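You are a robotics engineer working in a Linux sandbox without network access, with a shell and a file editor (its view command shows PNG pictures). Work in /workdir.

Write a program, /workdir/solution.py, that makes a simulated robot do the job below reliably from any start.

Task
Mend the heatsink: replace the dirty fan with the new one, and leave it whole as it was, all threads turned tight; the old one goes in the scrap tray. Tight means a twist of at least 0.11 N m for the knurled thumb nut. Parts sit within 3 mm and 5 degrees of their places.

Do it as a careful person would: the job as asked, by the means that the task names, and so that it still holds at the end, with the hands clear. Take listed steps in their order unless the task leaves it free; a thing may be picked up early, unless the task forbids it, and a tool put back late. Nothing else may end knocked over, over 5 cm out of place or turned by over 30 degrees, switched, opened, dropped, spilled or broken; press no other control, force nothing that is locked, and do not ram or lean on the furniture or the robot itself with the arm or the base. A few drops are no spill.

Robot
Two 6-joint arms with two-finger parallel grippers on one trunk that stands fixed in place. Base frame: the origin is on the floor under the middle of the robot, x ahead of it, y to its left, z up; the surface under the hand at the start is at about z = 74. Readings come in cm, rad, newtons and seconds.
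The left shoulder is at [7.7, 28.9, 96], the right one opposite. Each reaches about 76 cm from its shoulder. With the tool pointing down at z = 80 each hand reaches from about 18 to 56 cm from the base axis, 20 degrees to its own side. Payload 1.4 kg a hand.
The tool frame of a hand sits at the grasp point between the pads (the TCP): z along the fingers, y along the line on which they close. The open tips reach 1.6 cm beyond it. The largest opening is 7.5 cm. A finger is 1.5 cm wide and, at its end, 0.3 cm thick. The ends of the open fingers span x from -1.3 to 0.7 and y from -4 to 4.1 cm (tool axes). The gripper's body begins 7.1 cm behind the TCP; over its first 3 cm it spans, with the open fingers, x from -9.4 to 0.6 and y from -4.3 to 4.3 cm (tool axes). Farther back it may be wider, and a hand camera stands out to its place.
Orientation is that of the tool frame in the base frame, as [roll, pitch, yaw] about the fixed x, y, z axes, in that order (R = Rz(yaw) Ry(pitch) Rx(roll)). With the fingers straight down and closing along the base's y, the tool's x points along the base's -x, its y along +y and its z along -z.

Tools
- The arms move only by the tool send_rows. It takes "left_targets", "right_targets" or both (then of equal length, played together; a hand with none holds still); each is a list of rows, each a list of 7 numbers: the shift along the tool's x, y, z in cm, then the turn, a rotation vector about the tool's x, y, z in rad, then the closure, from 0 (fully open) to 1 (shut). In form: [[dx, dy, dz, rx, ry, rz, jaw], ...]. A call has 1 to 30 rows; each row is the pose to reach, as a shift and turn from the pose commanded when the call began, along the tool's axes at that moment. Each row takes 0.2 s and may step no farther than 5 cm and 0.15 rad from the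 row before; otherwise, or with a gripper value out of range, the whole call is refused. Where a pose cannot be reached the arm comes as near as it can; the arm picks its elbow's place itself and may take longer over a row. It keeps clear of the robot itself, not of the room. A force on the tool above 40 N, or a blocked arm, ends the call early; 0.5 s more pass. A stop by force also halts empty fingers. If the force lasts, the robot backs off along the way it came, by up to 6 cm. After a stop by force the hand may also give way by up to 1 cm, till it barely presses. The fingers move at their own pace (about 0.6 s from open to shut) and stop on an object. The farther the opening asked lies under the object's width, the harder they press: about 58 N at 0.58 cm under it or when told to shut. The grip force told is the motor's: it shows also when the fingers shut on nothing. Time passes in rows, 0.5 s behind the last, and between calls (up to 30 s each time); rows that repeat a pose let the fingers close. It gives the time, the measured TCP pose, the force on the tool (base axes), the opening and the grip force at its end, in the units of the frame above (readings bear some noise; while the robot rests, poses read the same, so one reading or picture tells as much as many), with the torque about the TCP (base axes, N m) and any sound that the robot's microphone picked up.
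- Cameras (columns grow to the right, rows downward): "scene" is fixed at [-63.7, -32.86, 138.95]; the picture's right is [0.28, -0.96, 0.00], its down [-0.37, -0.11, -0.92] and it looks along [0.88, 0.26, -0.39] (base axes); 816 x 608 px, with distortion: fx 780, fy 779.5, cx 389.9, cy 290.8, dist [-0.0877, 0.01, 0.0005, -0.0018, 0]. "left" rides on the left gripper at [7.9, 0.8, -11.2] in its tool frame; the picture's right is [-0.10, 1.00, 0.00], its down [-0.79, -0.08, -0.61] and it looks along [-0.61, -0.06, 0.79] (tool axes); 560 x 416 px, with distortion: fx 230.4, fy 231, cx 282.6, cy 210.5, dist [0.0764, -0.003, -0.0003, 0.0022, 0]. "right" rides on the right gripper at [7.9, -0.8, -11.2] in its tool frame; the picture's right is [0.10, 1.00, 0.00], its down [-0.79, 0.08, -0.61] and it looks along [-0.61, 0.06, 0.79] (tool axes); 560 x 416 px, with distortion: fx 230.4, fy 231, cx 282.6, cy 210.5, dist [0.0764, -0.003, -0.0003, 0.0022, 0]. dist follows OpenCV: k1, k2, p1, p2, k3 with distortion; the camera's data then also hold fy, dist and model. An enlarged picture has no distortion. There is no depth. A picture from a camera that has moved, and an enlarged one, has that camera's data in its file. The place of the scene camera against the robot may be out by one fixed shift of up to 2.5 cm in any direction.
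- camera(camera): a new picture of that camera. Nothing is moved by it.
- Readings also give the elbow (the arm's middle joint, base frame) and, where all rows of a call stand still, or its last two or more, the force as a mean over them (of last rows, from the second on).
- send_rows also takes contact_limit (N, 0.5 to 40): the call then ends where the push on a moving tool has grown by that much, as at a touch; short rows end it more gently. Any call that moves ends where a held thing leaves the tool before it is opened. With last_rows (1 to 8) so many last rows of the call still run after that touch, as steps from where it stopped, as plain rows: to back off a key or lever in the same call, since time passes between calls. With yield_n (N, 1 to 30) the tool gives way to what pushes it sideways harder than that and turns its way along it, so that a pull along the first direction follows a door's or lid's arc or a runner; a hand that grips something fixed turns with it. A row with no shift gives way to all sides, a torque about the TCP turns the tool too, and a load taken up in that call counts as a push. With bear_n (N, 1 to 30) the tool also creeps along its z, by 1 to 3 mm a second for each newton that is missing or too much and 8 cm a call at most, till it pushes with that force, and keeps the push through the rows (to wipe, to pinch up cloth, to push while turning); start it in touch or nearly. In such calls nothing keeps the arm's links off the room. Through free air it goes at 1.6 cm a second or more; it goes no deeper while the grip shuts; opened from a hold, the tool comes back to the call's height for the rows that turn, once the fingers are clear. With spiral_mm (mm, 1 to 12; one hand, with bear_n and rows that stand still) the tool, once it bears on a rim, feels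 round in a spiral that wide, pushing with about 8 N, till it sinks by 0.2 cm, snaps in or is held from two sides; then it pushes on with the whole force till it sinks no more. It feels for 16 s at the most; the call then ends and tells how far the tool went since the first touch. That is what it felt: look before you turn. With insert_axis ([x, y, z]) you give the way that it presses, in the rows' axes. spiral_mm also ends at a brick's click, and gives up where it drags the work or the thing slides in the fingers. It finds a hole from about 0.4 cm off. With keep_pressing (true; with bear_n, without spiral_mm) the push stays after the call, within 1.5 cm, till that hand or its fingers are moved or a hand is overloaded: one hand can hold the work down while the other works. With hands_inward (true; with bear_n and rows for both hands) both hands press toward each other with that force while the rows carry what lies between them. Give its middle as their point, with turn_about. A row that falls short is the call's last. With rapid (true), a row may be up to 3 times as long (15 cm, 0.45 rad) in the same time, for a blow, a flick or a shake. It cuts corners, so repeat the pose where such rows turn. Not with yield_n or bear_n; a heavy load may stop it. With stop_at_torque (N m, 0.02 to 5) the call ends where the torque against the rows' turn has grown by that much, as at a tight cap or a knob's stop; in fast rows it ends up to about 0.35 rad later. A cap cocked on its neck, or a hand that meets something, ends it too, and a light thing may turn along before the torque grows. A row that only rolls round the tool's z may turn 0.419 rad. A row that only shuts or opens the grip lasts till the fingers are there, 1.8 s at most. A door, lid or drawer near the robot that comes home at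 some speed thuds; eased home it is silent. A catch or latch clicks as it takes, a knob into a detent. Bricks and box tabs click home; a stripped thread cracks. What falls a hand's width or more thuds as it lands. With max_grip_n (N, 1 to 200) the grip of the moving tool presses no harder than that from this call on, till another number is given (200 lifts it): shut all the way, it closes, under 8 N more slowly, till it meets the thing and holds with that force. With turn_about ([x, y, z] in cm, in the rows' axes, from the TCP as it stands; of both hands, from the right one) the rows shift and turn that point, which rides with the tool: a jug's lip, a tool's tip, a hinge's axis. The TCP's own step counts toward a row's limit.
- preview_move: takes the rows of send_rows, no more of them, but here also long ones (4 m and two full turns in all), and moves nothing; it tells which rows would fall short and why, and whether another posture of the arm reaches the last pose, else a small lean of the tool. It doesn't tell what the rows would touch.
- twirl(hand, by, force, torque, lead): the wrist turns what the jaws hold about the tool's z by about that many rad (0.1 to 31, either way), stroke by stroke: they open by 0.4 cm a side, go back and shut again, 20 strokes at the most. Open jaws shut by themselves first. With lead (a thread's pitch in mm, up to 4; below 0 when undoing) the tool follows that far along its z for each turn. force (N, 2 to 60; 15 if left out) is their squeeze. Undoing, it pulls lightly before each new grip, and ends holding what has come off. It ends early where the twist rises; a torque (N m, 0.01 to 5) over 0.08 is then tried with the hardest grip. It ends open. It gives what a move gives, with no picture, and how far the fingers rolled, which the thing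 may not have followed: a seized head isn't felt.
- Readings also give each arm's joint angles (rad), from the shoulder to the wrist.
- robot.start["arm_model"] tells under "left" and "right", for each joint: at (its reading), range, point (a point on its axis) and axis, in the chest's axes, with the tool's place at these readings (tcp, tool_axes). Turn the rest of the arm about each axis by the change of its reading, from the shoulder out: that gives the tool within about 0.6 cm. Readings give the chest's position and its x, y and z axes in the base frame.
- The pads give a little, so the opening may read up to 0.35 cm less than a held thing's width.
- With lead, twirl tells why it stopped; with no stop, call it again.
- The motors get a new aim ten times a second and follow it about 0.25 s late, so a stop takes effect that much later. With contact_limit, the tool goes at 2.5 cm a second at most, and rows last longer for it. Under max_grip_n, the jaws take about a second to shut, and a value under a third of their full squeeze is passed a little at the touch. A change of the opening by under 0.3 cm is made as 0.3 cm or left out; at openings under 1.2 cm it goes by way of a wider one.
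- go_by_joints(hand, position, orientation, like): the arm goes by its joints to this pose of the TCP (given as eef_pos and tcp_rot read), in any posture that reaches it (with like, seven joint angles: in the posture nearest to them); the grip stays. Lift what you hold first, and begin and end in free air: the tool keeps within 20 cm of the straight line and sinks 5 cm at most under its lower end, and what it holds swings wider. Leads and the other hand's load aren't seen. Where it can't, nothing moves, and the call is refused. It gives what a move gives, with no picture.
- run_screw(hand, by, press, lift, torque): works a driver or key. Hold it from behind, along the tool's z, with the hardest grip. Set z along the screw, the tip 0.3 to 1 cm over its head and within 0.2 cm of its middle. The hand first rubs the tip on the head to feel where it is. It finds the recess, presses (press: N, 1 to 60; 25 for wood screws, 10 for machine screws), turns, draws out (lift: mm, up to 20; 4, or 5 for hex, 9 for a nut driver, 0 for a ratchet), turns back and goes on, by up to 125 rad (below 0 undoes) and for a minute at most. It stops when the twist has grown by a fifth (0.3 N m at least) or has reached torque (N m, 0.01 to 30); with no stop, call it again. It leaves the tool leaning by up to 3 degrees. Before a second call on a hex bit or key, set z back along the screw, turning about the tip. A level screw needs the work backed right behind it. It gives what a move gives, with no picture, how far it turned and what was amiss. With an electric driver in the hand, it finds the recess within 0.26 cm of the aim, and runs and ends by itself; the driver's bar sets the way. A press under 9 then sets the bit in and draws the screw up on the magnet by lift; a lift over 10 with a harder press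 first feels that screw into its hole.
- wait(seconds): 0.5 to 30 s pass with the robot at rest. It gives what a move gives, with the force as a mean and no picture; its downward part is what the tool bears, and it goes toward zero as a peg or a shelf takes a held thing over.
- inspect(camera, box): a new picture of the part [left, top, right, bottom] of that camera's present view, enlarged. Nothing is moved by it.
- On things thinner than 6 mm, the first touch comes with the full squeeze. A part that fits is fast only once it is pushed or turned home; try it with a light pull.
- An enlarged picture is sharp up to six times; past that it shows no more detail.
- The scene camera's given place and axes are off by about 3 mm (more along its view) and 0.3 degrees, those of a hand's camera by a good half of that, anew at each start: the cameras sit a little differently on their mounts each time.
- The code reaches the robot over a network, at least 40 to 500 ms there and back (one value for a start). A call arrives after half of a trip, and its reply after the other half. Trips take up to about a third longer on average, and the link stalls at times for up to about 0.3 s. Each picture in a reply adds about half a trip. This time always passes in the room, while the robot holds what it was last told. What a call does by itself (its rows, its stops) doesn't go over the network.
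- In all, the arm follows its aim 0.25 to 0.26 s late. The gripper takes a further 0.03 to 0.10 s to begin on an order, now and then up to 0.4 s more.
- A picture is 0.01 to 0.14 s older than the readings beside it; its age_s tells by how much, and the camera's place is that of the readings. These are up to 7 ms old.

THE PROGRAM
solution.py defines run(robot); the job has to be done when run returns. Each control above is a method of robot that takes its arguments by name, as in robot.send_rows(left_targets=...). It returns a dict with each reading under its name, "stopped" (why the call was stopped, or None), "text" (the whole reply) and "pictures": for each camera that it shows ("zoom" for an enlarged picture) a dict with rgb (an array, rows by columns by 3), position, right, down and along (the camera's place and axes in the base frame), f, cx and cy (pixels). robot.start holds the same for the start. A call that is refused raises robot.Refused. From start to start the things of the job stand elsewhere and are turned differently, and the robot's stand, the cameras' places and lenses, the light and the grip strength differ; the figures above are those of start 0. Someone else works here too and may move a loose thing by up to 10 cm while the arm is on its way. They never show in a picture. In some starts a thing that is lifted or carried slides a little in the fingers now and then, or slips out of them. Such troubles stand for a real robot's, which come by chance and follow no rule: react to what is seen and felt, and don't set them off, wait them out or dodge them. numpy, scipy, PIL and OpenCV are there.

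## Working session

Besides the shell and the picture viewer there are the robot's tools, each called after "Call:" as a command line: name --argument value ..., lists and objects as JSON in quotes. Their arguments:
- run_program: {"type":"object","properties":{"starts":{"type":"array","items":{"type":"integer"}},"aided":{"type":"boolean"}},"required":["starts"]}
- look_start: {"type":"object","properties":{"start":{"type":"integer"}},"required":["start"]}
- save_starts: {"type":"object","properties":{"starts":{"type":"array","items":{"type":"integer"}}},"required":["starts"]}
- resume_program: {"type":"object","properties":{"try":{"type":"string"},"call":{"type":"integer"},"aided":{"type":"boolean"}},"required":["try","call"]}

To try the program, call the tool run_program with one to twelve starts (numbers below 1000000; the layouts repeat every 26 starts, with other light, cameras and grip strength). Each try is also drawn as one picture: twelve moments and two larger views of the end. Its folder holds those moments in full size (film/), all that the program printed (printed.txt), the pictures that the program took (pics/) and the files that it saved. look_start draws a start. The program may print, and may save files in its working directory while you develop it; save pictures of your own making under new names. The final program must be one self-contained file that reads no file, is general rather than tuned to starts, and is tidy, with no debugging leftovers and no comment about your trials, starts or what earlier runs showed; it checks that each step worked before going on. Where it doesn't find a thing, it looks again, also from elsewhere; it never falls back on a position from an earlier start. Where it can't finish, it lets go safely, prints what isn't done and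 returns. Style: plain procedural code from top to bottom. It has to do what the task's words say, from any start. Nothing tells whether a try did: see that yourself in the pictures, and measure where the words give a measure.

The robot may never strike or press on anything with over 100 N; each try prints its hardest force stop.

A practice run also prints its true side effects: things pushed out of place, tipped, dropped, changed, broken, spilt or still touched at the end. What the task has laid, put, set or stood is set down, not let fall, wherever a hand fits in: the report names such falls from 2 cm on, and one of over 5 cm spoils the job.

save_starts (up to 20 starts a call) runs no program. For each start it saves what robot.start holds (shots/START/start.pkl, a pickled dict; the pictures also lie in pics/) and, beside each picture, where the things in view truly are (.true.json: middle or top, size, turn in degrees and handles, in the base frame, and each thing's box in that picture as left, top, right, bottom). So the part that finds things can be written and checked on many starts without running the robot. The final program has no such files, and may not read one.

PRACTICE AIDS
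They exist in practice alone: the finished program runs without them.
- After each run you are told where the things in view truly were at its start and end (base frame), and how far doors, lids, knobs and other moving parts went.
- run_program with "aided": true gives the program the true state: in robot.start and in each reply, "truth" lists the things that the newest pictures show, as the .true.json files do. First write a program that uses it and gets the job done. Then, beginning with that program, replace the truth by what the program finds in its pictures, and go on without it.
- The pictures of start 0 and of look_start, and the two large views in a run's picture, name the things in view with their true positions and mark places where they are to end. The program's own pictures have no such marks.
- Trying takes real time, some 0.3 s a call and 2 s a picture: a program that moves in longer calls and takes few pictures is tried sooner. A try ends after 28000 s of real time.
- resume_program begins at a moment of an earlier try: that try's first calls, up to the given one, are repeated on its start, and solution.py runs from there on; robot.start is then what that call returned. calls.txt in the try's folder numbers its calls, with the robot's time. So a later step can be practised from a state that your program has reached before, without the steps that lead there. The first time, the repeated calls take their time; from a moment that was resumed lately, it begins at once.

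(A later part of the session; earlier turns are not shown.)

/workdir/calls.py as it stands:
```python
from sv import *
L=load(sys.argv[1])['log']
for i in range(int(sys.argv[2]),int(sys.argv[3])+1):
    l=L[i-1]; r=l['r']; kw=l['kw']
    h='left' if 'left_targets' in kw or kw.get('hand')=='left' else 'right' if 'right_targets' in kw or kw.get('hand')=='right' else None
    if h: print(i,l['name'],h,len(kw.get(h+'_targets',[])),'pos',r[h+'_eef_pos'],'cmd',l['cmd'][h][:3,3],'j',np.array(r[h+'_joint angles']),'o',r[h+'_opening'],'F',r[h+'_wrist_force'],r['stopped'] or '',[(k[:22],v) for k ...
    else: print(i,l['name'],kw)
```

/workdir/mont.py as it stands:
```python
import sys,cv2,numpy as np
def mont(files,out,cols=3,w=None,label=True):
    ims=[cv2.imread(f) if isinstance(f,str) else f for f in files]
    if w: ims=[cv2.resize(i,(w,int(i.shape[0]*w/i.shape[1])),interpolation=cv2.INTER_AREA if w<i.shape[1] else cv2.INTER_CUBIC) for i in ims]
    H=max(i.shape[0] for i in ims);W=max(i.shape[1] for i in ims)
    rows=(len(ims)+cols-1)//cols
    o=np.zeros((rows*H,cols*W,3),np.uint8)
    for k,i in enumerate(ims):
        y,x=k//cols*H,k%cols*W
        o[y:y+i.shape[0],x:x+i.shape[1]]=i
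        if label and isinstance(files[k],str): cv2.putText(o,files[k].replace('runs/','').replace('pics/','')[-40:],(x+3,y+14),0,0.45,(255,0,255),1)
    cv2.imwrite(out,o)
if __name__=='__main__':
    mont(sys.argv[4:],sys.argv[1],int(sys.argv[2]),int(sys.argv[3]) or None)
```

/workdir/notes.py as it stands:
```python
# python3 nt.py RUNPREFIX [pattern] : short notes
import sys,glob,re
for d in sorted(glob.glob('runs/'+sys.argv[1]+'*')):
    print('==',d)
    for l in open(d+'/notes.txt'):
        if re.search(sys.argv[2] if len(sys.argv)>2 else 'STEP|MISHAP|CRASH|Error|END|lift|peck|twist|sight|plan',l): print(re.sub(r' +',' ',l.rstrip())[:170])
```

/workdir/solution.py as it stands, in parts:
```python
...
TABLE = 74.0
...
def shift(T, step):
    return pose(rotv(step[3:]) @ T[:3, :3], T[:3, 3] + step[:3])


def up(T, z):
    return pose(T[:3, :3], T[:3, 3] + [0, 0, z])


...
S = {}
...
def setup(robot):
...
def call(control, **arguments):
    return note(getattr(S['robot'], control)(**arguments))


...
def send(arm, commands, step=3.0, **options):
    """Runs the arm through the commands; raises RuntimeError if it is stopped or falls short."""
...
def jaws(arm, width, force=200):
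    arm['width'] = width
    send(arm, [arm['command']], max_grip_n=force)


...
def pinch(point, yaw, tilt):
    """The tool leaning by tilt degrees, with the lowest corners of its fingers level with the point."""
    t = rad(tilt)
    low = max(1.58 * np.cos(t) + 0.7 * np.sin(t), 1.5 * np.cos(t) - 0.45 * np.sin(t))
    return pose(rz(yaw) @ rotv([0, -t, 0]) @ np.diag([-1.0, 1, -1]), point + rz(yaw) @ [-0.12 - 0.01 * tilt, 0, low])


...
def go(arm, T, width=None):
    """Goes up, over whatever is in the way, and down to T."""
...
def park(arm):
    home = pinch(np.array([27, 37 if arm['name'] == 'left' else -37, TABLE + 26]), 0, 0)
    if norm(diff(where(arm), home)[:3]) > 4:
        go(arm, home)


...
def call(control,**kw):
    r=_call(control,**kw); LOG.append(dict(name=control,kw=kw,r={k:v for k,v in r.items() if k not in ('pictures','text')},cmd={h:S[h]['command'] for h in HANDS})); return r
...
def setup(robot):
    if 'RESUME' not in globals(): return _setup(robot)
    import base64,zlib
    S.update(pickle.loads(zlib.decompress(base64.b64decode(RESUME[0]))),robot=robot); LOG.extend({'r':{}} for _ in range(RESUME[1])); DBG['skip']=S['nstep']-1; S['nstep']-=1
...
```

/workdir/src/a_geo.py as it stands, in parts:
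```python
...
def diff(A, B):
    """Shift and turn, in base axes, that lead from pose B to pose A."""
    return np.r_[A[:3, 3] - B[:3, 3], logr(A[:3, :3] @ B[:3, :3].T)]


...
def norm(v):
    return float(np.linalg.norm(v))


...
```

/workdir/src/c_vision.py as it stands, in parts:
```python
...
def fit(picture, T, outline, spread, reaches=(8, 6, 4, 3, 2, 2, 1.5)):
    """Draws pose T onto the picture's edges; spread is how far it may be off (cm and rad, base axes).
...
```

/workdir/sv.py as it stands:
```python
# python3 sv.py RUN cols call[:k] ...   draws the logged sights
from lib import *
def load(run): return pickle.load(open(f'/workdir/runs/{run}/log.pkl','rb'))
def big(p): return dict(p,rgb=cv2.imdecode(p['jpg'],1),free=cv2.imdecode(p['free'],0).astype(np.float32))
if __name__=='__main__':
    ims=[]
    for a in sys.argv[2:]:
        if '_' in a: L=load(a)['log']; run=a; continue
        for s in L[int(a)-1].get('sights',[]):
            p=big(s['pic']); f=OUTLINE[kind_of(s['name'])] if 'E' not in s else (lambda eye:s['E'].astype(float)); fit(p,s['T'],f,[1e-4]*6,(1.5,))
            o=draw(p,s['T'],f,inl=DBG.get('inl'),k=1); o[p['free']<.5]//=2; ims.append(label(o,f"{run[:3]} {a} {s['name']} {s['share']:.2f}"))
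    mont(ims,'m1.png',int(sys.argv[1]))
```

```bash
cd /workdir && python3 notes.py 029_start108 'STEP|MISHAP|stroke|peck|twist|learn|lift|END' | cut -c1-150 | tail -120; cat lib.py
```

```text
[26] learn right [-1.17 2.21 0.88 -0.07 -0.07 0.37] 6.92
[28] learn right [-0.92 -1.03 -0.81 -0.16 -0.06 -0.14] 2.11
[34] stroke [ 0.1 -0.04 -0.04] 0.83 -0.01 0.02
[41] stroke [ 0.06 -0.02 0.15] 0.85 0.02 0.02
[48] stroke [ 0.07 -0.03 0.51] 0.88 0.00 0.06
[58] stroke [ 0.1 -0.04 0.89] 0.83 -0.02 0.00
[66] stroke [ 0.03 -0.01 1.31] 0.81 -0.01 0.04
[74] stroke [ 0.03 -0.01 1.76] 0.77 0.00 0.02
[81] stroke [ 0.05 -0.02 2.15] 0.84 -0.04 0.01
[88] stroke [ 0.01 -0. 2.51] 0.87 -0.02 0.05
[96] stroke [-0. 0. 2.9] 0.83 -0.06 0.00
[103] stroke [ 0.08 -0.03 3.17] 0.78 0.00 0.02
[108] lift 0.01
[114] stroke [ 0.04 -0.02 3.62] 0.79 0.00 0.03
[119] lift 1.04
[128] STEP take off the second nut 359 None
[135] stroke [ 0.01 -0.01 -0.02] 0.96 0.01 0.01
[143] stroke [ 0.07 -0.04 0.35] 0.95 -0.03 -0.01
[151] stroke [ 0.06 -0.04 0.74] 0.94 0.02 0.02
[158] stroke [ 0.08 -0.05 1.12] 0.90 0.03 0.04
[166] stroke [ 0.1 -0.06 1.54] 0.96 -0.08 0.00
[176] stroke [ 0.1 -0.06 1.92] 0.96 -0.02 0.01
[183] stroke [ 0.08 -0.05 2.3 ] 0.93 -0.05 0.02
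[190] stroke [ 0.07 -0.04 2.72] 0.92 -0.01 0.05
[198] stroke [ 0.1 -0.06 3.06] 0.93 -0.03 -0.01
[203] lift -0.10
[209] stroke [ 0.1 -0.06 3.42] 0.96 -0.01 0.09
[214] lift -0.01
[221] stroke [ 0.09 -0.06 3.86] 0.96 0.01 0.02
[226] lift 0.78
[228] learn right [-0.95 -0.33 0.03 -0.51 -0.5 -0.18] 18.13
[235] STEP lay the guard aside 660 None
[256] STEP lay the filter aside 692 None
[278] STEP scrap the dirty fan 727 None
[283] learn left [ 0.11 -4.45 -0.62 -1.02 0.11 0.01] 9.00
[285] learn left [ 1.29 -1.69 -0.54 -0.42 -0.12 -0.09] 5.39
[287] learn left [-1.06 -0.37 0.51 -0.19 0.14 0.24] 2.53
[289] learn left [ 0.51 -0.54 -0.18 -0.08 0.08 -0.06] 1.31
[294] learn left [-2.17 -1.87 -0.11 -0.02 0.05 -0.17] 26.62
[303] learn left [ 0.7 2.72 0.65 -0.21 0.12 0.11] 16.88
[311] STEP mount the new fan 786 None
[328] learn right [ 0.95 -1.3 0.34 -0.31 0.34 -0.24] 35.82
[335] peck [1.26 1.7 0.22] [-0.06 -0.6 0.39] hover [-0.43 1.47 0.39]
[347] peck [-1.42 -0.19 -8.71] [-0.11 0.1 -0.07] hover [ 0.02 0.08 -1.33]
[350] peck [ 0.31 -0.37 -39.61] [-0.03 0.38 -0.11] hover [ 0.02 0.08 -1.33]
[354] STEP mount the filter 863 None
[376] peck [1.86 1. 0.3 ] [-0.19 0.24 0.27] hover [ 0.73 0.92 -1.77]
[388] peck [ 0.03 1.54 -0.09] [-0.24 0.34 -0.07] hover [ 0.5 0.17 -1.41]
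[400] peck [2.69 1.89 0.26] [-0.11 -0.18 -0.05] hover [ 1.71 0.86 -0.08]
[412] peck [-2.42 -0.61 0.26] [ 0.05 -0.09 -0.05] hover [-0.57 -0.16 2.15]
[424] peck [ 0.03 0.2 -0.63] [-0.31 0.08 -0.07] hover [-1.54 1.43 -1.69]
[436] peck [ 0.48 -2.34 0.2 ] [-0.06 0.03 0.18] hover [ 1.57 -1.89 -0.72]
[448] peck [3.04 1.33 0.32] [ 0.11 -0.25 0.13] hover [1.61 3.03 1.18]
[460] peck [-3.08 -1.18 0.19] [-0.11 -0.06 -0.02] hover [ 0.01 -2.79 -0.16]
[461] MISHAP the filter does not go onto the studs @ mount peck
[468] learn right [-0.74 1.34 -0.36 0.02 0.07 0.12] 16.68
[475] peck [-0.14 0.42 -5.77] [0.07 0.3 0.05] hover [-0.76 -0.17 0.06]
[478] peck [ -0.14 0.09 -14.82] [-0.23 -0.34 0.03] hover [-0.76 -0.17 0.06]
[482] STEP mount the guard 1043 None
[504] peck [-0.88 0.79 -7.66] [-0.28 0.11 0.09] hover [ 0.2 -1.37 -2.64]
[507] peck [ 0.2 0.18 -7.87] [-0.18 -0.2 0.1 ] hover [ 0.2 -1.37 -2.64]
[511] STEP tighten the first nut 1084 None
[533] peck [-0.58 0.78 -2.78] [ 0.18 -0.03 -0.11] hover [-2.04 -0.86 -1.57]
[535] peck [ 0.13 -0.96 -2.81] [ 1.01 -0.73 -178.55] hover [-2.04 -0.86 -1.57]
[545] stroke [-0.51 0.03 3.79] 0.96 0.01 0.07
[554] stroke [-0.48 0.04 3.44] 0.96 0.00 0.09
[561] stroke [-0.45 0.04 2.97] 0.95 0.00 0.03
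[571] stroke [-0.49 0.04 2.66] 0.96 -0.01 0.04
[578] stroke [-0.51 0.04 2.15] 0.97 0.04 0.07
[585] stroke [-0.48 0.04 1.81] 0.95 0.00 0.10
[593] stroke [-0.47 0.04 1.48] 0.95 -0.01 0.09
[601] stroke [-0.51 0.04 1.04] 0.96 0.00 0.01
[608] stroke [-0.51 0.04 0.64] 0.96 0.01 0.05
[616] stroke [-0.45 0.04 0.28] 0.96 -0.03 0.08
[623] stroke [-0.47 0.04 -0.1 ] 0.95 0.00 0.13
[631] stroke [-0.45 0.03 -0.1 ] 0.95 0.01 0.12
[650] twist 0.03 [0.1 0.12 0.16 0.18 0.21]
[652] STEP tighten the second nut 1432 1350.20
[665] learn right [-1.26 1.68 -0.35 -0.08 -0.65 0.02] 24.23
[674] peck [ 2. -1.01 -0.77] [-0.03 -0.66 0.29] hover [ 0.98 -0.05 0.34]
[679] learn right [-0.28 1.18 -0.46 0.07 -0.19 0.05] 19.69
[685] peck [ 1.06 -1.72 -2.72] [ 0.4 -0.34 0.23] hover [ 1.69 -1.85 -0.66]
[687] peck [ 0.06 -0.82 -2.95] [ 1.36 -1.76 -178.71] hover [ 1.69 -1.85 -0.66]
[694] learn right [ 0.11 -0.05 0.42 -0.87 -0.2 -0.01] 68.35
[698] stroke [ 0.28 -0.07 0.95] 0.77 -0.04 0.07
[702] learn right [-0.45 -0.86 -0.29 -0.77 -0.53 0. ] 31.43
[705] stroke [ 0.14 -0.03 0.04] 0.77 0.01 0.09
[709] learn right [-0.13 -0.47 -0.31 -0.8 -0.47 0.08] 31.50
[713] stroke [ 0.06 -0.01 -0.52] 0.60 -0.02 0.04
[717] learn right [ 0.17 -0.94 -0.44 -0.82 -0.43 0.01] 30.27
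[720] stroke [-0.09 0.02 -1.15] 0.64 -0.02 0.03
[724] learn right [ 0.34 -0.81 -0.53 -0.77 -0.38 0.03] 25.68
[727] stroke [-0.23 0.05 -1.5 ] 0.56 0.00 0.05
[731] learn right [ 0.39 -1.33 -0.38 -0.61 -0.37 -0.13] 18.89
[737] stroke [-0.1 0.02 -1.86] 0.56 0.01 0.06
[741] learn right [ 0.47 -1.71 -0.55 -0.58 -0.33 -0.14] 16.77
[741] MISHAP the second nut does not show on its stud @ put_on_nut tighten reach_nut nut_rise
[749] learn right [-0.2 -0.69 -0.58 0.48 -0.29 -0.16] 18.77
[751] learn right [ 0.91 -0.54 0.08 -0.77 -0.04 -0.03] 47.27
[755] stroke [ 0.21 -0.05 -1.22] 0.83 0.00 0.08
[759] learn right [-1.07 -0.18 -0.37 -0.5 -0.35 0.13] 15.34
[759] MISHAP the second nut does not show on its stud @ put_on_nut tighten reach_nut nut_rise
[766] learn right [-0.73 0.16 -0.58 0.45 -0.37 -0.1 ] 18.43
[768] learn right [ 0.33 -0.27 0.38 -0.41 -0.1 0.03] 15.63
[773] stroke [ 0.65 -0.15 -1.21] 0.82 -0.01 0.07
[777] learn right [-0.43 0.74 -0.45 -0.55 -0.37 0.19] 19.67
[777] MISHAP the second nut does not show on its stud @ put_on_nut tighten reach_nut nut_rise
[784] learn right [-0.1 -0.42 -0.45 0.56 -0.18 -0.16] 18.48
[786] learn right [ 0.53 -0.62 -0.13 -0.79 -0.12 -0.03] 45.37
[786] MISHAP the second nut does not show on its stud @ put_on_nut tighten reach_nut nut_rise
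[793] learn right [-0.16 -0.82 -0.05 0.49 -0.34 -0.34] 24.38
[795] learn right [ 0.4 0.12 -0.21 -0.52 0.06 0.06] 24.43
[799] stroke [ 0.47 -0.1 -1.7 ] 0.87 0.01 0.01
[803] MISHAP the second nut does not show on its stud @ put_on_nut tighten reach_nut nut_rise
[810] learn right [-0.41 -0.37 -0.03 0.51 -0.09 -0.24] 15.92
[812] learn right [-0.04 0.59 -0.25 -0.44 -0.17 0.09] 18.47
[818] stroke [ 0.61 -0.13 -1.96] 0.82 0.01 0.13
[822] MISHAP the second nut does not show on its stud @ put_on_nut tighten reach_nut nut_rise
[832] learn right [-0.05 0.4 -0.37 -0.65 -0.11 0.07] 34.83
[834] END 1778.27 43.98
import pickle,glob,sys
for f in sorted(glob.glob('/workdir/src/[a-h]_*.py')): exec(compile(open(f).read(),f,'exec'))
np.set_printoptions(precision=2,suppress=True,linewidth=200)
from mont import mont
def draw(pic,T,outline,o=None,k=1.5,inl=None):
    if o is None:
        im=pic['rgb'][:,:,::-1]; im=(255*(im/255.)**.7).astype(np.uint8)
        o=cv2.resize(im,None,fx=k,fy=k,interpolation=cv2.INTER_CUBIC)
    uv=visible(pic,T,outline)[1]
    for i,u in enumerate(uv):
        col=(0,255,0) if inl is None or len(inl)!=len(uv) or inl[i] else (255,0,255)
        cv2.circle(o,tuple(int(v*16) for v in (u+.5)*k-.5),16,col,-1,cv2.LINE_AA,4)
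    return o
def label(o,t): cv2.putText(o,t,(4,20),0,.7,(0,255,255),2); return o
```

```bash
cd /workdir && python3 sv.py 3 029_start108 545 544 543 692 694 702 709 && python3 calls.py 029_start108 688 705
```

```text
688 send_rows right 1 pos [48.77, -14.97, 86.33] cmd [ 48.62 -14.86  85.95] j [0.33 0.72 0.   1.28 1.13 1.81 1.75] o 3.57 F [-1.0, -0.1, 0.0]  
689 send_rows right 6 pos [48.7, -14.98, 88.7] cmd [ 48.62 -14.86  85.95] j [0.33 0.72 0.   1.19 1.23 1.81 1.76] o 3.57 F [-2.6, -1.4, -1.2]  
690 send_rows right 30 pos [48.77, -15.45, 89.15] cmd [ 48.62 -14.86  88.95] j [ 0.34  0.73  0.    1.16  1.27  1.35 -1.73] o 3.57 F [-7.2, -1.6, -0.8]  
691 send_rows right 1 pos [48.79, -15.43, 89.02] cmd [ 48.78 -15.36  88.95] j [ 0.34  0.73  0.    1.16  1.26  1.35 -1.73] o 3.57 F [0.2, 0.3, 0.6]  
692 inspect {'camera': 'right', 'box': [141, 1, 363, 189]}
693 send_rows right 5 pos [48.47, -15.55, 86.75] cmd [ 48.79 -15.36  88.58] j [ 0.34  0.73  0.    1.25  1.18  1.35 -1.73] o 3.57 F [0.0, 0.3, 0.1]  
694 inspect {'camera': 'right', 'box': [124, 7, 366, 201]}
695 send_rows right 2 pos [48.68, -15.37, 86.36] cmd [ 48.65 -15.45  86.51] j [ 0.34  0.73  0.    1.26  1.15  1.35 -1.73] o 3.57 F [-0.1, 0.3, 1.1]  
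696 send_rows right 2 pos [48.54, -15.24, 86.21] cmd [ 48.76 -15.2   86.08] j [ 0.35  0.74  0.    1.26  1.15  1.36 -1.73] o 3.57 F [-0.8, 0.2, 0.2]  
697 send_rows right 1 pos [48.72, -15.16, 86.07] cmd [ 48.71 -15.06  85.96] j [ 0.35  0.74  0.    1.26  1.14  1.37 -1.73] o 1.7 F [1.0, 0.5, 1.4]  
698 send_rows right 27 pos [48.69, -15.1, 86.03] cmd [ 48.71 -15.06  85.96] j [0.34 0.74 0.   1.26 1.15 1.83 1.75] o 1.7 F [-5.1, -2.3, -2.8]  
699 send_rows right 1 pos [48.61, -15.05, 86.05] cmd [ 48.7  -14.96  86.11] j [0.33 0.74 0.   1.26 1.15 1.82 1.75] o 3.6 F [-1.5, -1.1, -0.5]  
700 send_rows right 28 pos [48.76, -15.37, 87.88] cmd [ 48.7  -14.96  86.11] j [ 0.34  0.73  0.    1.21  1.21  1.35 -1.73] o 3.6 F [-4.5, -1.6, -0.5]  
701 send_rows right 5 pos [48.74, -15.41, 86.72] cmd [ 48.75 -15.26  87.58] j [ 0.34  0.74  0.    1.24  1.17  1.35 -1.73] o 3.6 F [-0.1, 0.2, 1.0]  
702 inspect {'camera': 'right', 'box': [129, 12, 368, 202]}
703 send_rows right 2 pos [48.61, -15.1, 86.07] cmd [ 48.76 -15.24  86.28] j [ 0.35  0.75  0.    1.25  1.15  1.36 -1.73] o 3.6 F [1.4, 0.4, -0.1]  
704 send_rows right 1 pos [48.72, -15.06, 86.0] cmd [ 48.63 -15.    85.8 ] j [ 0.35  0.75  0.    1.25  1.16  1.36 -1.74] o 1.7 F [2.5, 0.8, 0.6]  
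705 send_rows right 27 pos [48.83, -15.1, 86.02] cmd [ 48.63 -15.    85.8 ] j [0.34 0.74 0.   1.26 1.15 1.83 1.75] o 1.7 F [6.9, 2.8, -0.9]  
```

View /workdir/m1.png

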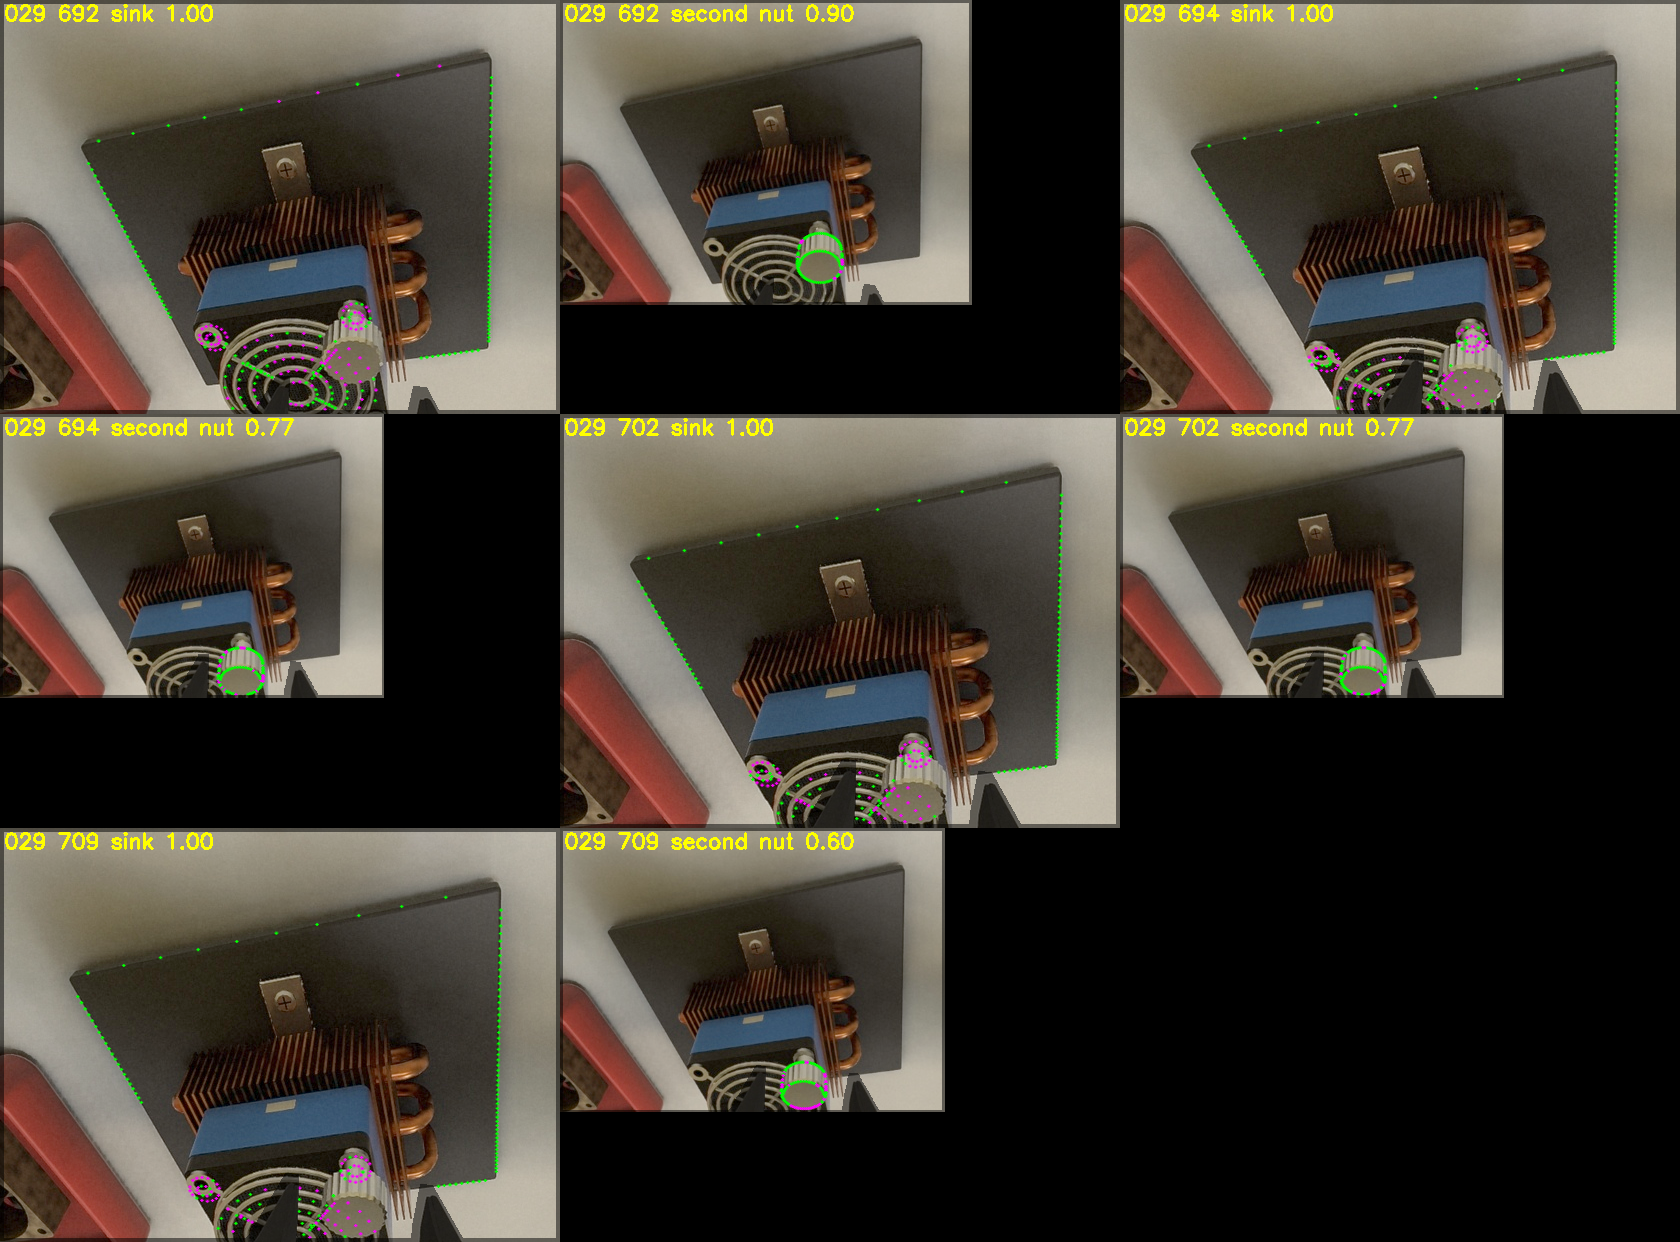

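```bash
cd /workdir && cat > t10.py <<'EOF'
from sv import *
import re
from multiprocessing import Pool
def job(run):
    L=load(run)['log']; cks=sorted(int(re.findall(r'ck(\d+)',f)[0]) for f in glob.glob(f'runs/{run}/ck*.pkl')); out=[]
    SS={c:pickle.load(open(f'runs/{run}/ck{c}.pkl','rb')) for c in cks}
    for i,l in enumerate(L):
        for s in l.get('sights',[]):
            if s['name']!='sink' or i<30 or i%3: continue
            c=max(c for c in cks if c<=i)
            if 'sink' not in SS[c]['things']: continue
            sink=SS[c]['things']['sink']['pose']; p=big(s['pic']); E=s['E'].astype(float); f=lambda eye:E
            spread=np.array([1,1,1,.03,.03,.05])
            rough,sh,_=fit(p,sink,sink_outline,spread)
            rough2,sh2,_=fit(p,sink,sink_outline,spread*[1,1,1,.01,.01,1])
            row=[i+1,sh,len(E)]
            for st,re_ in ((rough,(5,4,3,2,1.5)),(rough,(12,10,8,6,4,3,2,1.5)),(rough2,(5,4,3,2,1.5)),(rough2,(12,10,8,6,4,3,2,1.5))):
                T,w,_=fit(p,st,f,.4*spread,re_); row+=[w,np.degrees(norm(diff(T,sink)[3:5]))]
            out.append(row)
    return run,np.array(out)
if __name__=='__main__':
    runs=[d.split('/')[1] for d in sorted(glob.glob('runs/029*'))]
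    with Pool(8) as P:
        for run,o in P.map(job,runs):
            if len(o)==0: continue
            W=o[:,3::2]; best=W.max(1,keepdims=True)
            print(run,len(o),'mean',W.mean(0),'bad',(W<best-.08).sum(0),'tilt90',np.percentile(o[:,4::2],90,axis=0),'minbest',np.percentile(best,[0,5]))
EOF
nproc; time python3 t10.py
```

```text
2
029_start104 19 mean [0.75 0.81 0.77 0.85] bad [5 3 5 0] tilt90 [2.76 2.03 0.51 0.38] minbest [0.79 0.79]
029_start106 11 mean [0.75 0.76 0.75 0.77] bad [1 0 1 0] tilt90 [0.42 0.43 0.44 0.45] minbest [0.46 0.61]
029_start108 45 mean [0.81 0.85 0.83 0.85] bad [13  1  5  0] tilt90 [0.99 0.44 0.54 0.43] minbest [0.76 0.77]
029_start110 35 mean [0.78 0.82 0.76 0.81] bad [8 1 8 2] tilt90 [0.92 0.66 0.51 0.77] minbest [0.43 0.73]
029_start115 19 mean [0.64 0.71 0.65 0.73] bad [8 3 7 0] tilt90 [0.97 2.43 0.51 2.69] minbest [0.5  0.52]
029_start119 13 mean [0.78 0.79 0.8  0.8 ] bad [2 1 0 0] tilt90 [0.61 0.54 0.54 0.37] minbest [0.77 0.77]
029_start120 32 mean [0.86 0.86 0.86 0.87] bad [1 3 1 2] tilt90 [0.31 1.3  0.33 0.46] minbest [0.48 0.79]
029_start122 47 mean [0.78 0.84 0.82 0.86] bad [20  4  9  0] tilt90 [0.97 0.51 0.44 0.51] minbest [0.49 0.78]
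029_start126 17 mean [0.83 0.82 0.82 0.83] bad [0 0 1 0] tilt90 [0.52 0.52 0.43 0.52] minbest [0.77 0.77]
029_start129 16 mean [0.71 0.76 0.72 0.76] bad [3 0 2 0] tilt90 [0.97 1.03 0.56 1.22] minbest [0.42 0.44]
real	0m18.341s
user	0m32.191s
sys	0m3.306s
```

```bash
cd /workdir && python3 notes.py 029_start120 '.' | awk -F'[][]' '$2>=500' | cut -c1-170 | head -70; ls runs/029_start120; python3 notes.py 029_start126 '.' | cut -c1-170 | tail -42
```

```text
[503] stroke [0.14 0.04 1.93] 0.92 0.01 0.05
[510] stroke [0.14 0.03 1.53] 0.89 0.02 0.05
[517] stroke [0.16 0.04 1.16] 0.96 0.04 0.04
[524] stroke [0.2 0.05 0.8 ] 0.95 0.00 0.11
[531] stroke [0.14 0.04 0.4 ] 0.86 0.02 0.09
[539] stroke [ 0.11 0.03 -0.01] 0.82 0.03 0.08
[546] stroke [ 0.16 0.04 -0.4 ] 0.87 0.00 0.13
[553] stroke [ 0.15 0.04 -0.46] 0.88 0.02 0.10
[573] twist 0.01 [0.11 0.13 0.17 0.15 0.15 0.21]
[575] STEP tighten the second nut 1225 1062.20
[575] plan second nut 0.32 right tilt 12 turn 6 goal [-2.5 -2.5 9.15] 135
[578] sight second nut 0.13 [ 4.26 -20.47 -0.04 0.02 0. -0. ]
[578] MISHAP the second nut is not where it was @ put_on_nut start_nut fetch locate
[585] hunt second nut 0.41 [33.57 1.67 74.52] 0
[587] hunt second nut 0.46 [41.27 -0.41 74.56] 0
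[587] MISHAP no arm can take the second nut there @ put_on_nut start_nut fetch choose choose
[588] MISHAP no arm can take the second nut there @ put_on_nut start_nut fetch choose choose
[589] MISHAP no arm can take the second nut there @ put_on_nut start_nut fetch choose choose
[590] MISHAP no arm can take the second nut there @ put_on_nut start_nut fetch choose choose
[591] MISHAP no arm can take the second nut there @ put_on_nut start_nut fetch choose choose
[594] END 1249.54 34.48
calls.txt
ck0.pkl
ck129.pkl
ck20.pkl
ck231.pkl
ck254.pkl
ck285.pkl
ck316.pkl
ck345.pkl
ck375.pkl
ck440.pkl
ck575.pkl
film
film.png
log.pkl
notes.txt
pics
printed.txt
solution.py
[321] plan new fan 4.10 left tilt 10 turn -102 goal [0. 0. 5.8] 0
[325] sight new fan 0.89 [ 1.07 -0.11 -0.09 -0.3 -0.15 0.13]
[327] sight new fan 0.87 [-0.3 0.09 -0.06 -0.05 0.07 -0.07]
[333] MISHAP stopped in row 4 (left hand): the held thing left the tool; the commanded pose is now the measured one @ mount peck travel go send
[340] hunt new fan 0.88 [25.25 -4.28 74.22] 1
[340] plan new fan 0.86 left tilt 0 turn -12 goal [0. 0. 5.8] 0
[342] sight new fan 0.04 [ 0.61 -1.04 0.28 0.43 0.54 2.56]
[342] MISHAP the new fan is not where it was @ mount fetch locate
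[347] hunt new fan 0.88 [22.82 0.71 74.25] 1
[347] plan new fan 2.57 left tilt 10 turn 77 goal [0. 0. 5.8] 0
[349] sight new fan 0.87 [ 2.69 -2.28 0.85 -1.65 -1.73 0.1 ]
[349] plan new fan 1.94 left tilt 24 turn 78 goal [0. 0. 5.8] 0
[351] sight new fan 0.90 [ 0.13 0.05 -0.08 0.3 -0.14 -0.06]
[352] MISHAP left hand out of reach, approached as far as the arm can @ mount fetch move send
[354] plan new fan 21.97 right tilt 24 turn 2 goal [0. 0. 5.8] 90
[360] learn right [-0.99 2.92 2.4 0.77 0.07 0.23] 6.21
[362] learn right [ 0.23 0.69 0.7 -0.02 -0.1 0.12] 0.89
[364] learn right [ 2.78 -0.68 1.47 0.37 -0.09 -0.46] 8.93
[366] learn right [-2.33 -0.22 -0.66 -0.03 0.26 0.04] 3.59
[368] sight new fan 0.87 [-0.61 5.59 -2.17 1.21 0.05 0.03]
[369] MISHAP right hand out of reach, approached as far as the arm can @ mount fetch move send
[371] plan new fan 21.97 left tilt 10 turn 77 goal [0. 0. 5.8] -90
[376] sight new fan 0.88 [-1.44 -3.27 1.49 -0.8 0.72 0.1 ]
[378] sight new fan 0.89 [ 0.15 -0.94 -0.3 -0.2 -0.07 -0. ]
[384] plan new fan 108.54 left tilt 10 turn -140 goal [51.5 -8. 74. ] 90
[384] MISHAP no arm can take the new fan there @ mount lay fetch choose choose
[386] plan new fan 20.52 left tilt 10 turn 77 goal [0. 0. 5.8] -90
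[386] plan new fan 108.54 left tilt 10 turn -140 goal [51.5 -8. 74. ] 90
[386] plan new fan 108.54 left tilt 10 turn -140 goal [51.5 -8. 74. ] 90
[386] MISHAP no arm can take the new fan there @ lay fetch choose choose
[388] plan new fan 108.54 left tilt 10 turn -140 goal [51.5 -8. 74. ] 90
[388] MISHAP no arm can take the new fan there @ lay fetch choose choose
[390] plan new fan 108.54 left tilt 10 turn -140 goal [51.5 -8. 74. ] 90
[390] MISHAP no arm can take the new fan there @ lay fetch choose choose
[392] plan new fan 108.54 left tilt 10 turn -140 goal [51.5 -8. 74. ] 90
[392] MISHAP no arm can take the new fan there @ lay fetch choose choose
[393] plan new fan 108.54 left tilt 10 turn -140 goal [51.5 -8. 74. ] 90
[393] MISHAP no arm can take the new fan there @ lay fetch choose choose
[394] plan new fan 108.54 left tilt 10 turn -140 goal [51.5 -8. 74. ] 90
[394] MISHAP no arm can take the new fan there @ lay fetch choose choose
[395] plan new fan 108.54 left tilt 10 turn -140 goal [51.5 -8. 74. ] 90
[395] END 887.14 42.62
```

```bash
cd /workdir && ls runs/029_start120/pics | tail -12; ls runs/029_start120/film; python3 calls.py 029_start120 576 587 | cut -c1-200; python3 - <<'EOF'
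import cv2,glob
from mont import mont
fs=sorted(glob.glob('runs/029_start120/pics/*.png'))[-7:]
mont([cv2.imread(f) for f in fs],'m1.png',4)
EOF
```

```text
597_zoom.json
597_zoom.png
604_zoom.json
604_zoom.png
611_zoom.json
611_zoom.png
633_zoom.json
633_zoom.png
640_zoom.json
640_zoom.png
642_zoom.json
642_zoom.png
00_0s.png
01_42s.png
02_85s.png
03_132s.png
04_190s.png
05_270s.png
06_340s.png
07_471s.png
08_651s.png
09_808s.png
10_952s.png
11_1103s.png
576 send_rows right 1 pos [37.64, 2.72, 89.18] cmd [37.66  2.69 89.28] j [ 0.8   0.69  0.    1.23  1.    1.42 -0.61] o 3.65 F [2.5, 3.4, 0.6]  
577 send_rows right 14 pos [29.2, 6.54, 81.11] cmd [37.58  2.65 89.21] j [0.99 0.68 0.   1.59 0.61 1.6  0.23] o 3.65 F [1.9, 0.4, 1.4]  
578 inspect {'camera': 'right', 'box': [217, 66, 339, 210]}
579 wait {'seconds': 0.5}
580 send_rows right 7 pos [29.05, 6.2, 83.31] cmd [29.17  6.38 80.77] j [0.99 0.64 0.   1.56 0.69 1.6  0.23] o 3.65 F [0.2, -0.5, -1.3]  
581 send_rows right 1 pos [29.02, 6.13, 83.59] cmd [29.17  6.38 83.77] j [0.99 0.64 0.   1.55 0.71 1.59 0.23] o 3.65 F [-0.5, -0.7, -0.6]  
582 send_rows right 30 pos [28.62, -32.76, 100.41] cmd [29.08  6.18 83.92] j [-0.1  -0.04  0.    1.77  1.37  1.57 -0.14] o 3.65 F [-1.6, 0.9, -1.6]  
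583 send_rows right 4 pos [28.31, -36.83, 101.65] cmd [ 28.46 -32.84 100.45] j [-0.26 -0.01  0.    1.68  1.44  1.57 -0.22] o 3.65 F [-1.7, 1.0, -0.2]  
584 send_rows left 23 pos [29.59, 4.42, 92.63] cmd [ 28.33  37.47 101.53] j [0.82 0.41 0.   1.53 1.13 1.56 0.05] o 7.45 F [3.7, -4.7, 1.4]  
585 inspect {'camera': 'left', 'box': [174, 0, 389, 200]}
586 send_rows left 9 pos [40.36, 4.39, 92.6] cmd [29.34  4.23 92.38] j [ 0.71  0.71  0.    1.07  1.29  1.56 -0.75] o 7.45 F [-2.3, 1.8, -1.1]  
587 inspect {'camera': 'left', 'box': [180, 0, 379, 181]}
```

View /workdir/m1.png

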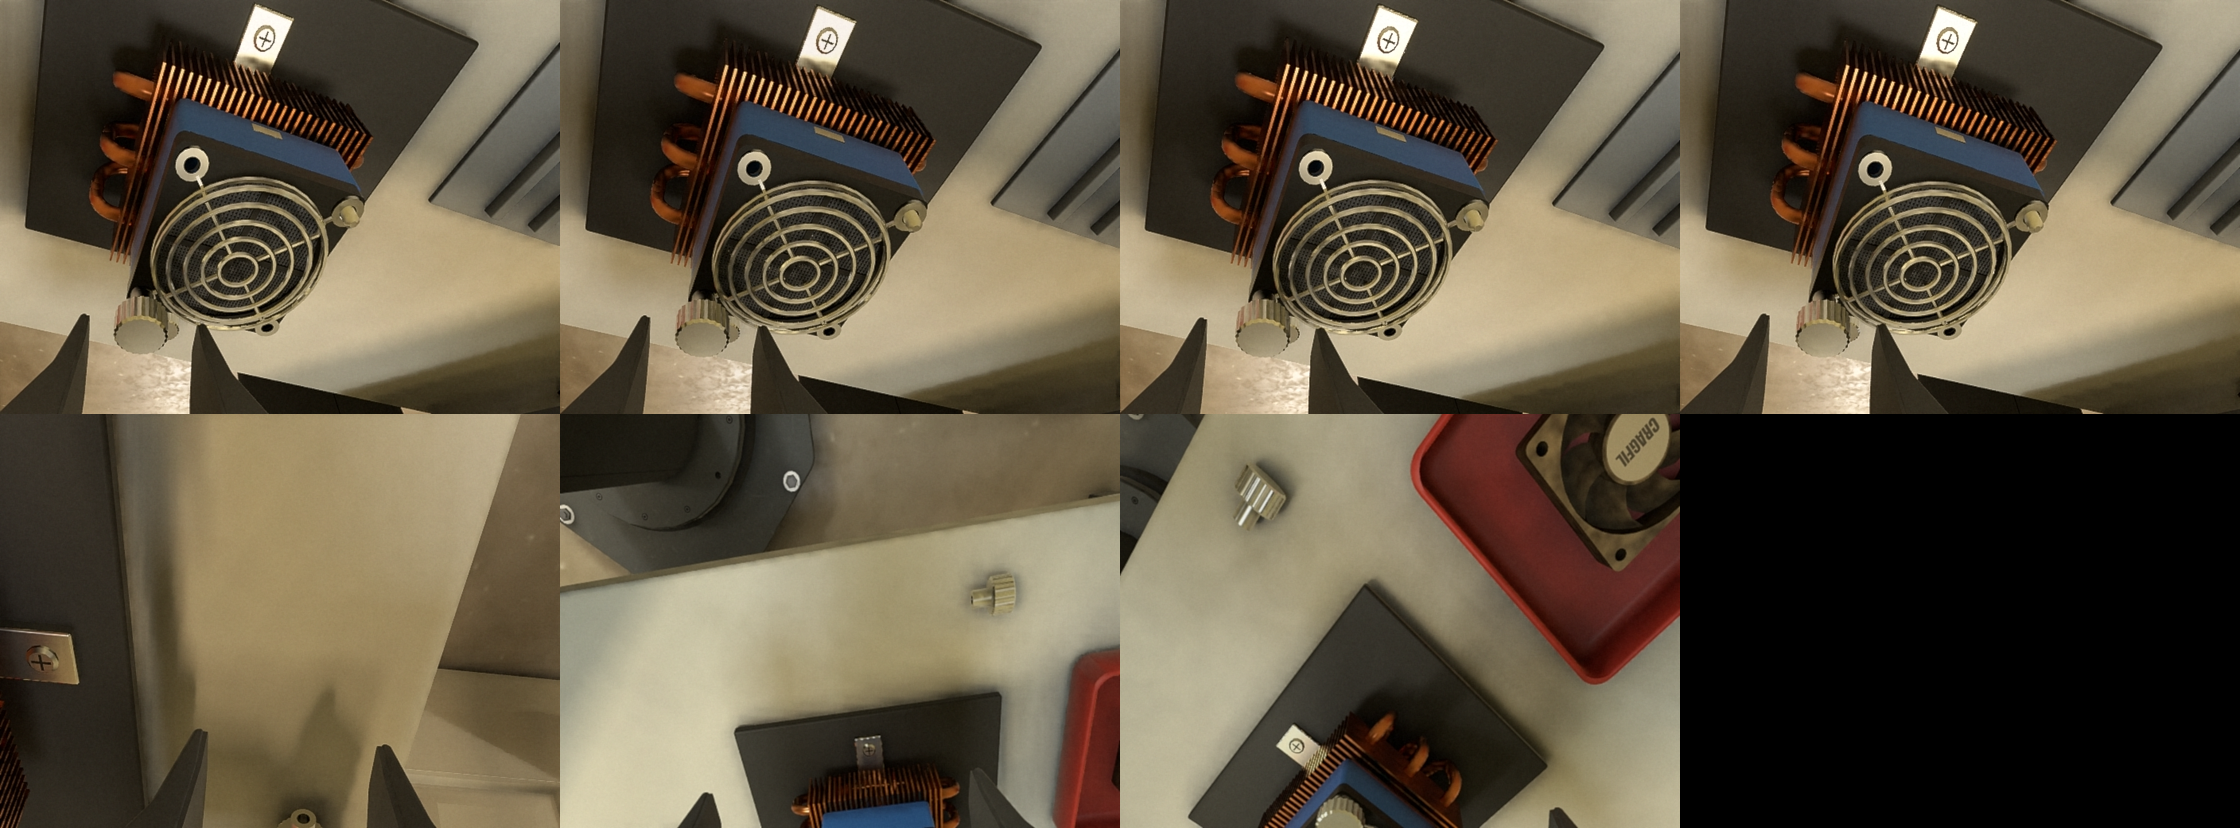

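```bash
cd /workdir && cat src/[a-h]_*.py > solution.py && cat >> solution.py <<'EOF'

def run(robot):
    np.set_printoptions(precision=1,suppress=True,linewidth=200)
    setup(robot); arm=S['right']; rng=np.random.default_rng(0)
    park(S['left'])
    def res(): return (arm['read'][:3,3]-arm['command'][:3,3])*10
    for mode in ('still','still','wait','jaws','dither','dither2'):
      for k in range(3):
        T=pinch(np.array([42+rng.normal(0,3),-8+rng.normal(0,4),TABLE+17]),rng.uniform(-60,90),13)
        go(arm,up(T,2)); send(arm,[T],0.25); out=[res()]
        for j in range(4):
            if mode=='still': send(arm,[T]*2)
            if mode=='wait': call('wait',seconds=1)
            if mode=='jaws': jaws(arm,0 if j%2==0 else 7.5,25)
            if mode=='dither': send(arm,[shift(T,np.r_[a*.06*np.array([np.cos(2.4*a),np.sin(2.4*a),(-1)**a]),0,0,0]) for a in range(8,-1,-1)])
            if mode=='dither2': send(arm,[shift(T,np.r_[(-1)**(a//2)*a*.04*np.array([1,1,1]),0,0,0]) for a in range(13,-1,-1)])
            out.append(res())
        print(mode,*out)
EOF
```

```text
(no output)
```

Call:
run_program --starts '[3]'

```text
start 3: the program ran to its end; ended at 290 s after 119 calls; force stops 0; side effects: none; picture: runs/030_start3/film.png
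truly, at the start (base frame, cm): new fan middle [22.9, -13.7, 75.2], turned 98.0 degrees; dust filter middle [41.7, -4.9, 82.6], turned -135.0 degrees; wire guard middle [41.7, -4.9, 83.4], turned -135.0 degrees; knurled thumb nut middle [41.7, -1.4, 84.1], turned -135.0 degrees; knurled thumb nut middle [41.7, -8.5, 84.1], turned -135.0 degrees; dirty fan middle [41.7, -4.9, 81.0], turned -135.0 degrees; cool scrap top [53.4, 9.6, 74.4], turned -135.0 degrees; ribbed parts rest middle [37.1, -23.0, 74.6], turned -135.0 degrees; copper heatsink middle [41.7, -4.9, 78.9], turned -135.0 degrees; brown parts box lid flap middle [24.0, -27.6, 74.1], turned to 0.0 degrees (shut 90.0, open 0.0); scrap tray middle [53.4, 9.6, 75.7], turned -135.0 degrees; brown parts box lid middle [17.5, -34.1, 74.1], turned to 0.0 degrees (shut 90.0, open 0.0); brown parts box left lid wing middle [10.2, -26.4, 74.1], turned to 0.0 degrees (shut 90.0, open 0.0); brown parts box right lid wing middle [25.3, -41.4, 74.1], turned to 0.0 degrees (shut 90.0, open 0.0); leaflet middle [69.7, -30.3, 87.3], turned -130.0 degrees
truly, at the end (base frame, cm): new fan middle [22.9, -13.7, 75.2], turned 98.0 degrees; dust filter middle [41.7, -4.9, 82.6], turned -135.0 degrees; wire guard middle [41.7, -4.9, 83.4], turned -135.0 degrees; knurled thumb nut middle [41.7, -1.4, 84.1], turned -135.0 degrees; knurled thumb nut middle [41.7, -8.5, 84.1], turned -135.0 degrees; dirty fan middle [41.7, -4.9, 81.0], turned -135.0 degrees; cool scrap top [53.4, 9.6, 74.4], turned -135.0 degrees; copper heatsink middle [41.7, -4.9, 78.9], turned -135.0 degrees; ribbed parts rest middle [37.1, -23.0, 74.6], turned -135.0 degrees; scrap tray middle [53.4, 9.6, 75.7], turned -135.0 degrees; brown parts box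 lid flap middle [24.0, -27.6, 74.1], turned to 0.0 degrees (shut 90.0, open 0.0); brown parts box lid middle [17.5, -34.1, 74.1], turned to 0.0 degrees (shut 90.0, open 0.0); brown parts box left lid wing middle [10.2, -26.4, 74.1], turned to 0.0 degrees (shut 90.0, open 0.0); leaflet middle [69.7, -30.3, 87.3], turned -130.0 degrees; brown parts box right lid wing middle [25.3, -41.4, 74.1], turned to 0.0 degrees (shut 90.0, open 0.0); door middle [40.4, 75.8, 99.9], turned to 0.0 degrees (shut 0.0, open 100.0)
truly, parts that move: brown parts box lid flap turns from 90 (shut) to 0 (open) degrees: 0 at the start, 0 to 0 on the way, 0 at the end; brown parts box lid turns from 90 (shut) to 0 (open) degrees: 0 at the start, 0 to 0 on the way, 0 at the end; brown parts box left lid wing turns from 90 (shut) to 0 (open) degrees: 0 at the start, 0 to 0 on the way, 0 at the end; brown parts box right lid wing turns from 90 (shut) to 0 (open) degrees: 0 at the start, 0 to 0 on the way, 0 at the end; door turns from 0 (shut) to 100 (open) degrees: 0 at the start, 0 to 0 on the way, 0 at the end
still [-1.2  0.6 -0.3] [-1.1  0.3 -0.2] [-1.1  0.3 -0.2] [-1.1  0.3 -0.2] [-1.1  0.3 -0.2]
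still [ 0.3 -1.1  1.8] [ 0.1 -0.8  1.5] [ 0.  -0.8  1.5] [ 0.  -0.8  1.4] [ 0.  -0.8  1.4]
still [-0.7 -0.5 -3.6] [-0.8 -0.5 -3.6] [-0.8 -0.5 -3.6] [-0.8 -0.5 -3.6] [-0.8 -0.5 -3.6]
still [-1.2  0.8  0.3] [-1.2  0.8  0.2] [-1.2  0.7  0.2] [-1.2  0.7  0.2] [-1.3  0.7  0.2]
still [ 0.6 -1.4  1.5] [ 0.6 -1.5  1.5] [ 0.5 -1.5  1.5] [ 0.5 -1.5  1.4] [ 0.5 -1.5  1.4]
still [-0.1  1.1  3.1] [-0.1  1.   3. ] [-0.1  1.   3. ] [-0.2  1.   2.9] [-0.2  1.   2.9]
wait [-0.  -0.3  2.2] [-0.  -0.3  2.2] [ 0.1 -0.3  2.2] [ 0.1 -0.3  2.1] [ 0.1 -0.2  2.1]
wait [-1.4  0.1 -1. ] [-1.4  0.  -0.9] [-1.4  0.  -0.9] [-1.4  0.  -0.8] [-1.3 -0.1 -0.8]
wait [-0.1 -1.4 -1.1] [-0.1 -1.4 -1.1] [-0.1 -1.4 -1.1] [-0.2 -1.4 -1.1] [-0.2 -1.4 -1.1]
jaws [-0.6  0.4  0.8] [ 0.6 -0.4 -0.8] [ 0.4  0.1 -0.4] [ 0.4 -0.4 -0.4] [ 0.1  0.1 -0.4]
jaws [-0.5 -0.1  2.9] [ 0.1 -0.9  1.1] [-0.1 -0.5  1.1] [ 0.6 -1.2  0.4] [ 0.1 -0.6  0.7]
jaws [-0.6  0.7  0.9] [-0.7  1.   0.5] [-0.4  0.7  0.7] [-0.4  0.5  0.7] [-0.3  0.4  1. ]
dither [ 0.4 -1.2 -0.4] [ 1.1 -0.8 -0.4] [-0.4 -1.6 -0.9] [-0.3 -0.7 -0.4] [-0.4 -1.  -0.3]
dither [-0.8  1.   1.3] [-0.3  0.1 -1.4] [ 0.   0.6 -0.9] [ 0.5  0.5 -0.2] [-0.9  0.1 -0.3]
dither [ 0.  -1.1 -1.7] [ 1.1 -0.8  0.9] [ 0.4  0.1 -2.2] [-0.6 -0.1 -1.2] [ 0.2  0.3 -0.3]
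dither2 [ 0.1 -1.8  0. ] [ 0.6 -0.7 -1.6] [ 0.5 -0.9 -0.4] [0.9 0.2 1. ] [-1.  -0.3 -1.7]
dither2 [-0.   0.9  1.5] [-0.6  0.1 -0.8] [0.7 0.5 0.4] [0.6 0.7 1.6] [ 0.4 -0.5 -0.8]
dither2 [-0.1  1.1  1.8] [-0.6  0.4 -0.4] [-1.3 -0.5 -2.4] [-1.2 -0.5 -1.9] [-1.8 -0.3 -2. ]
```

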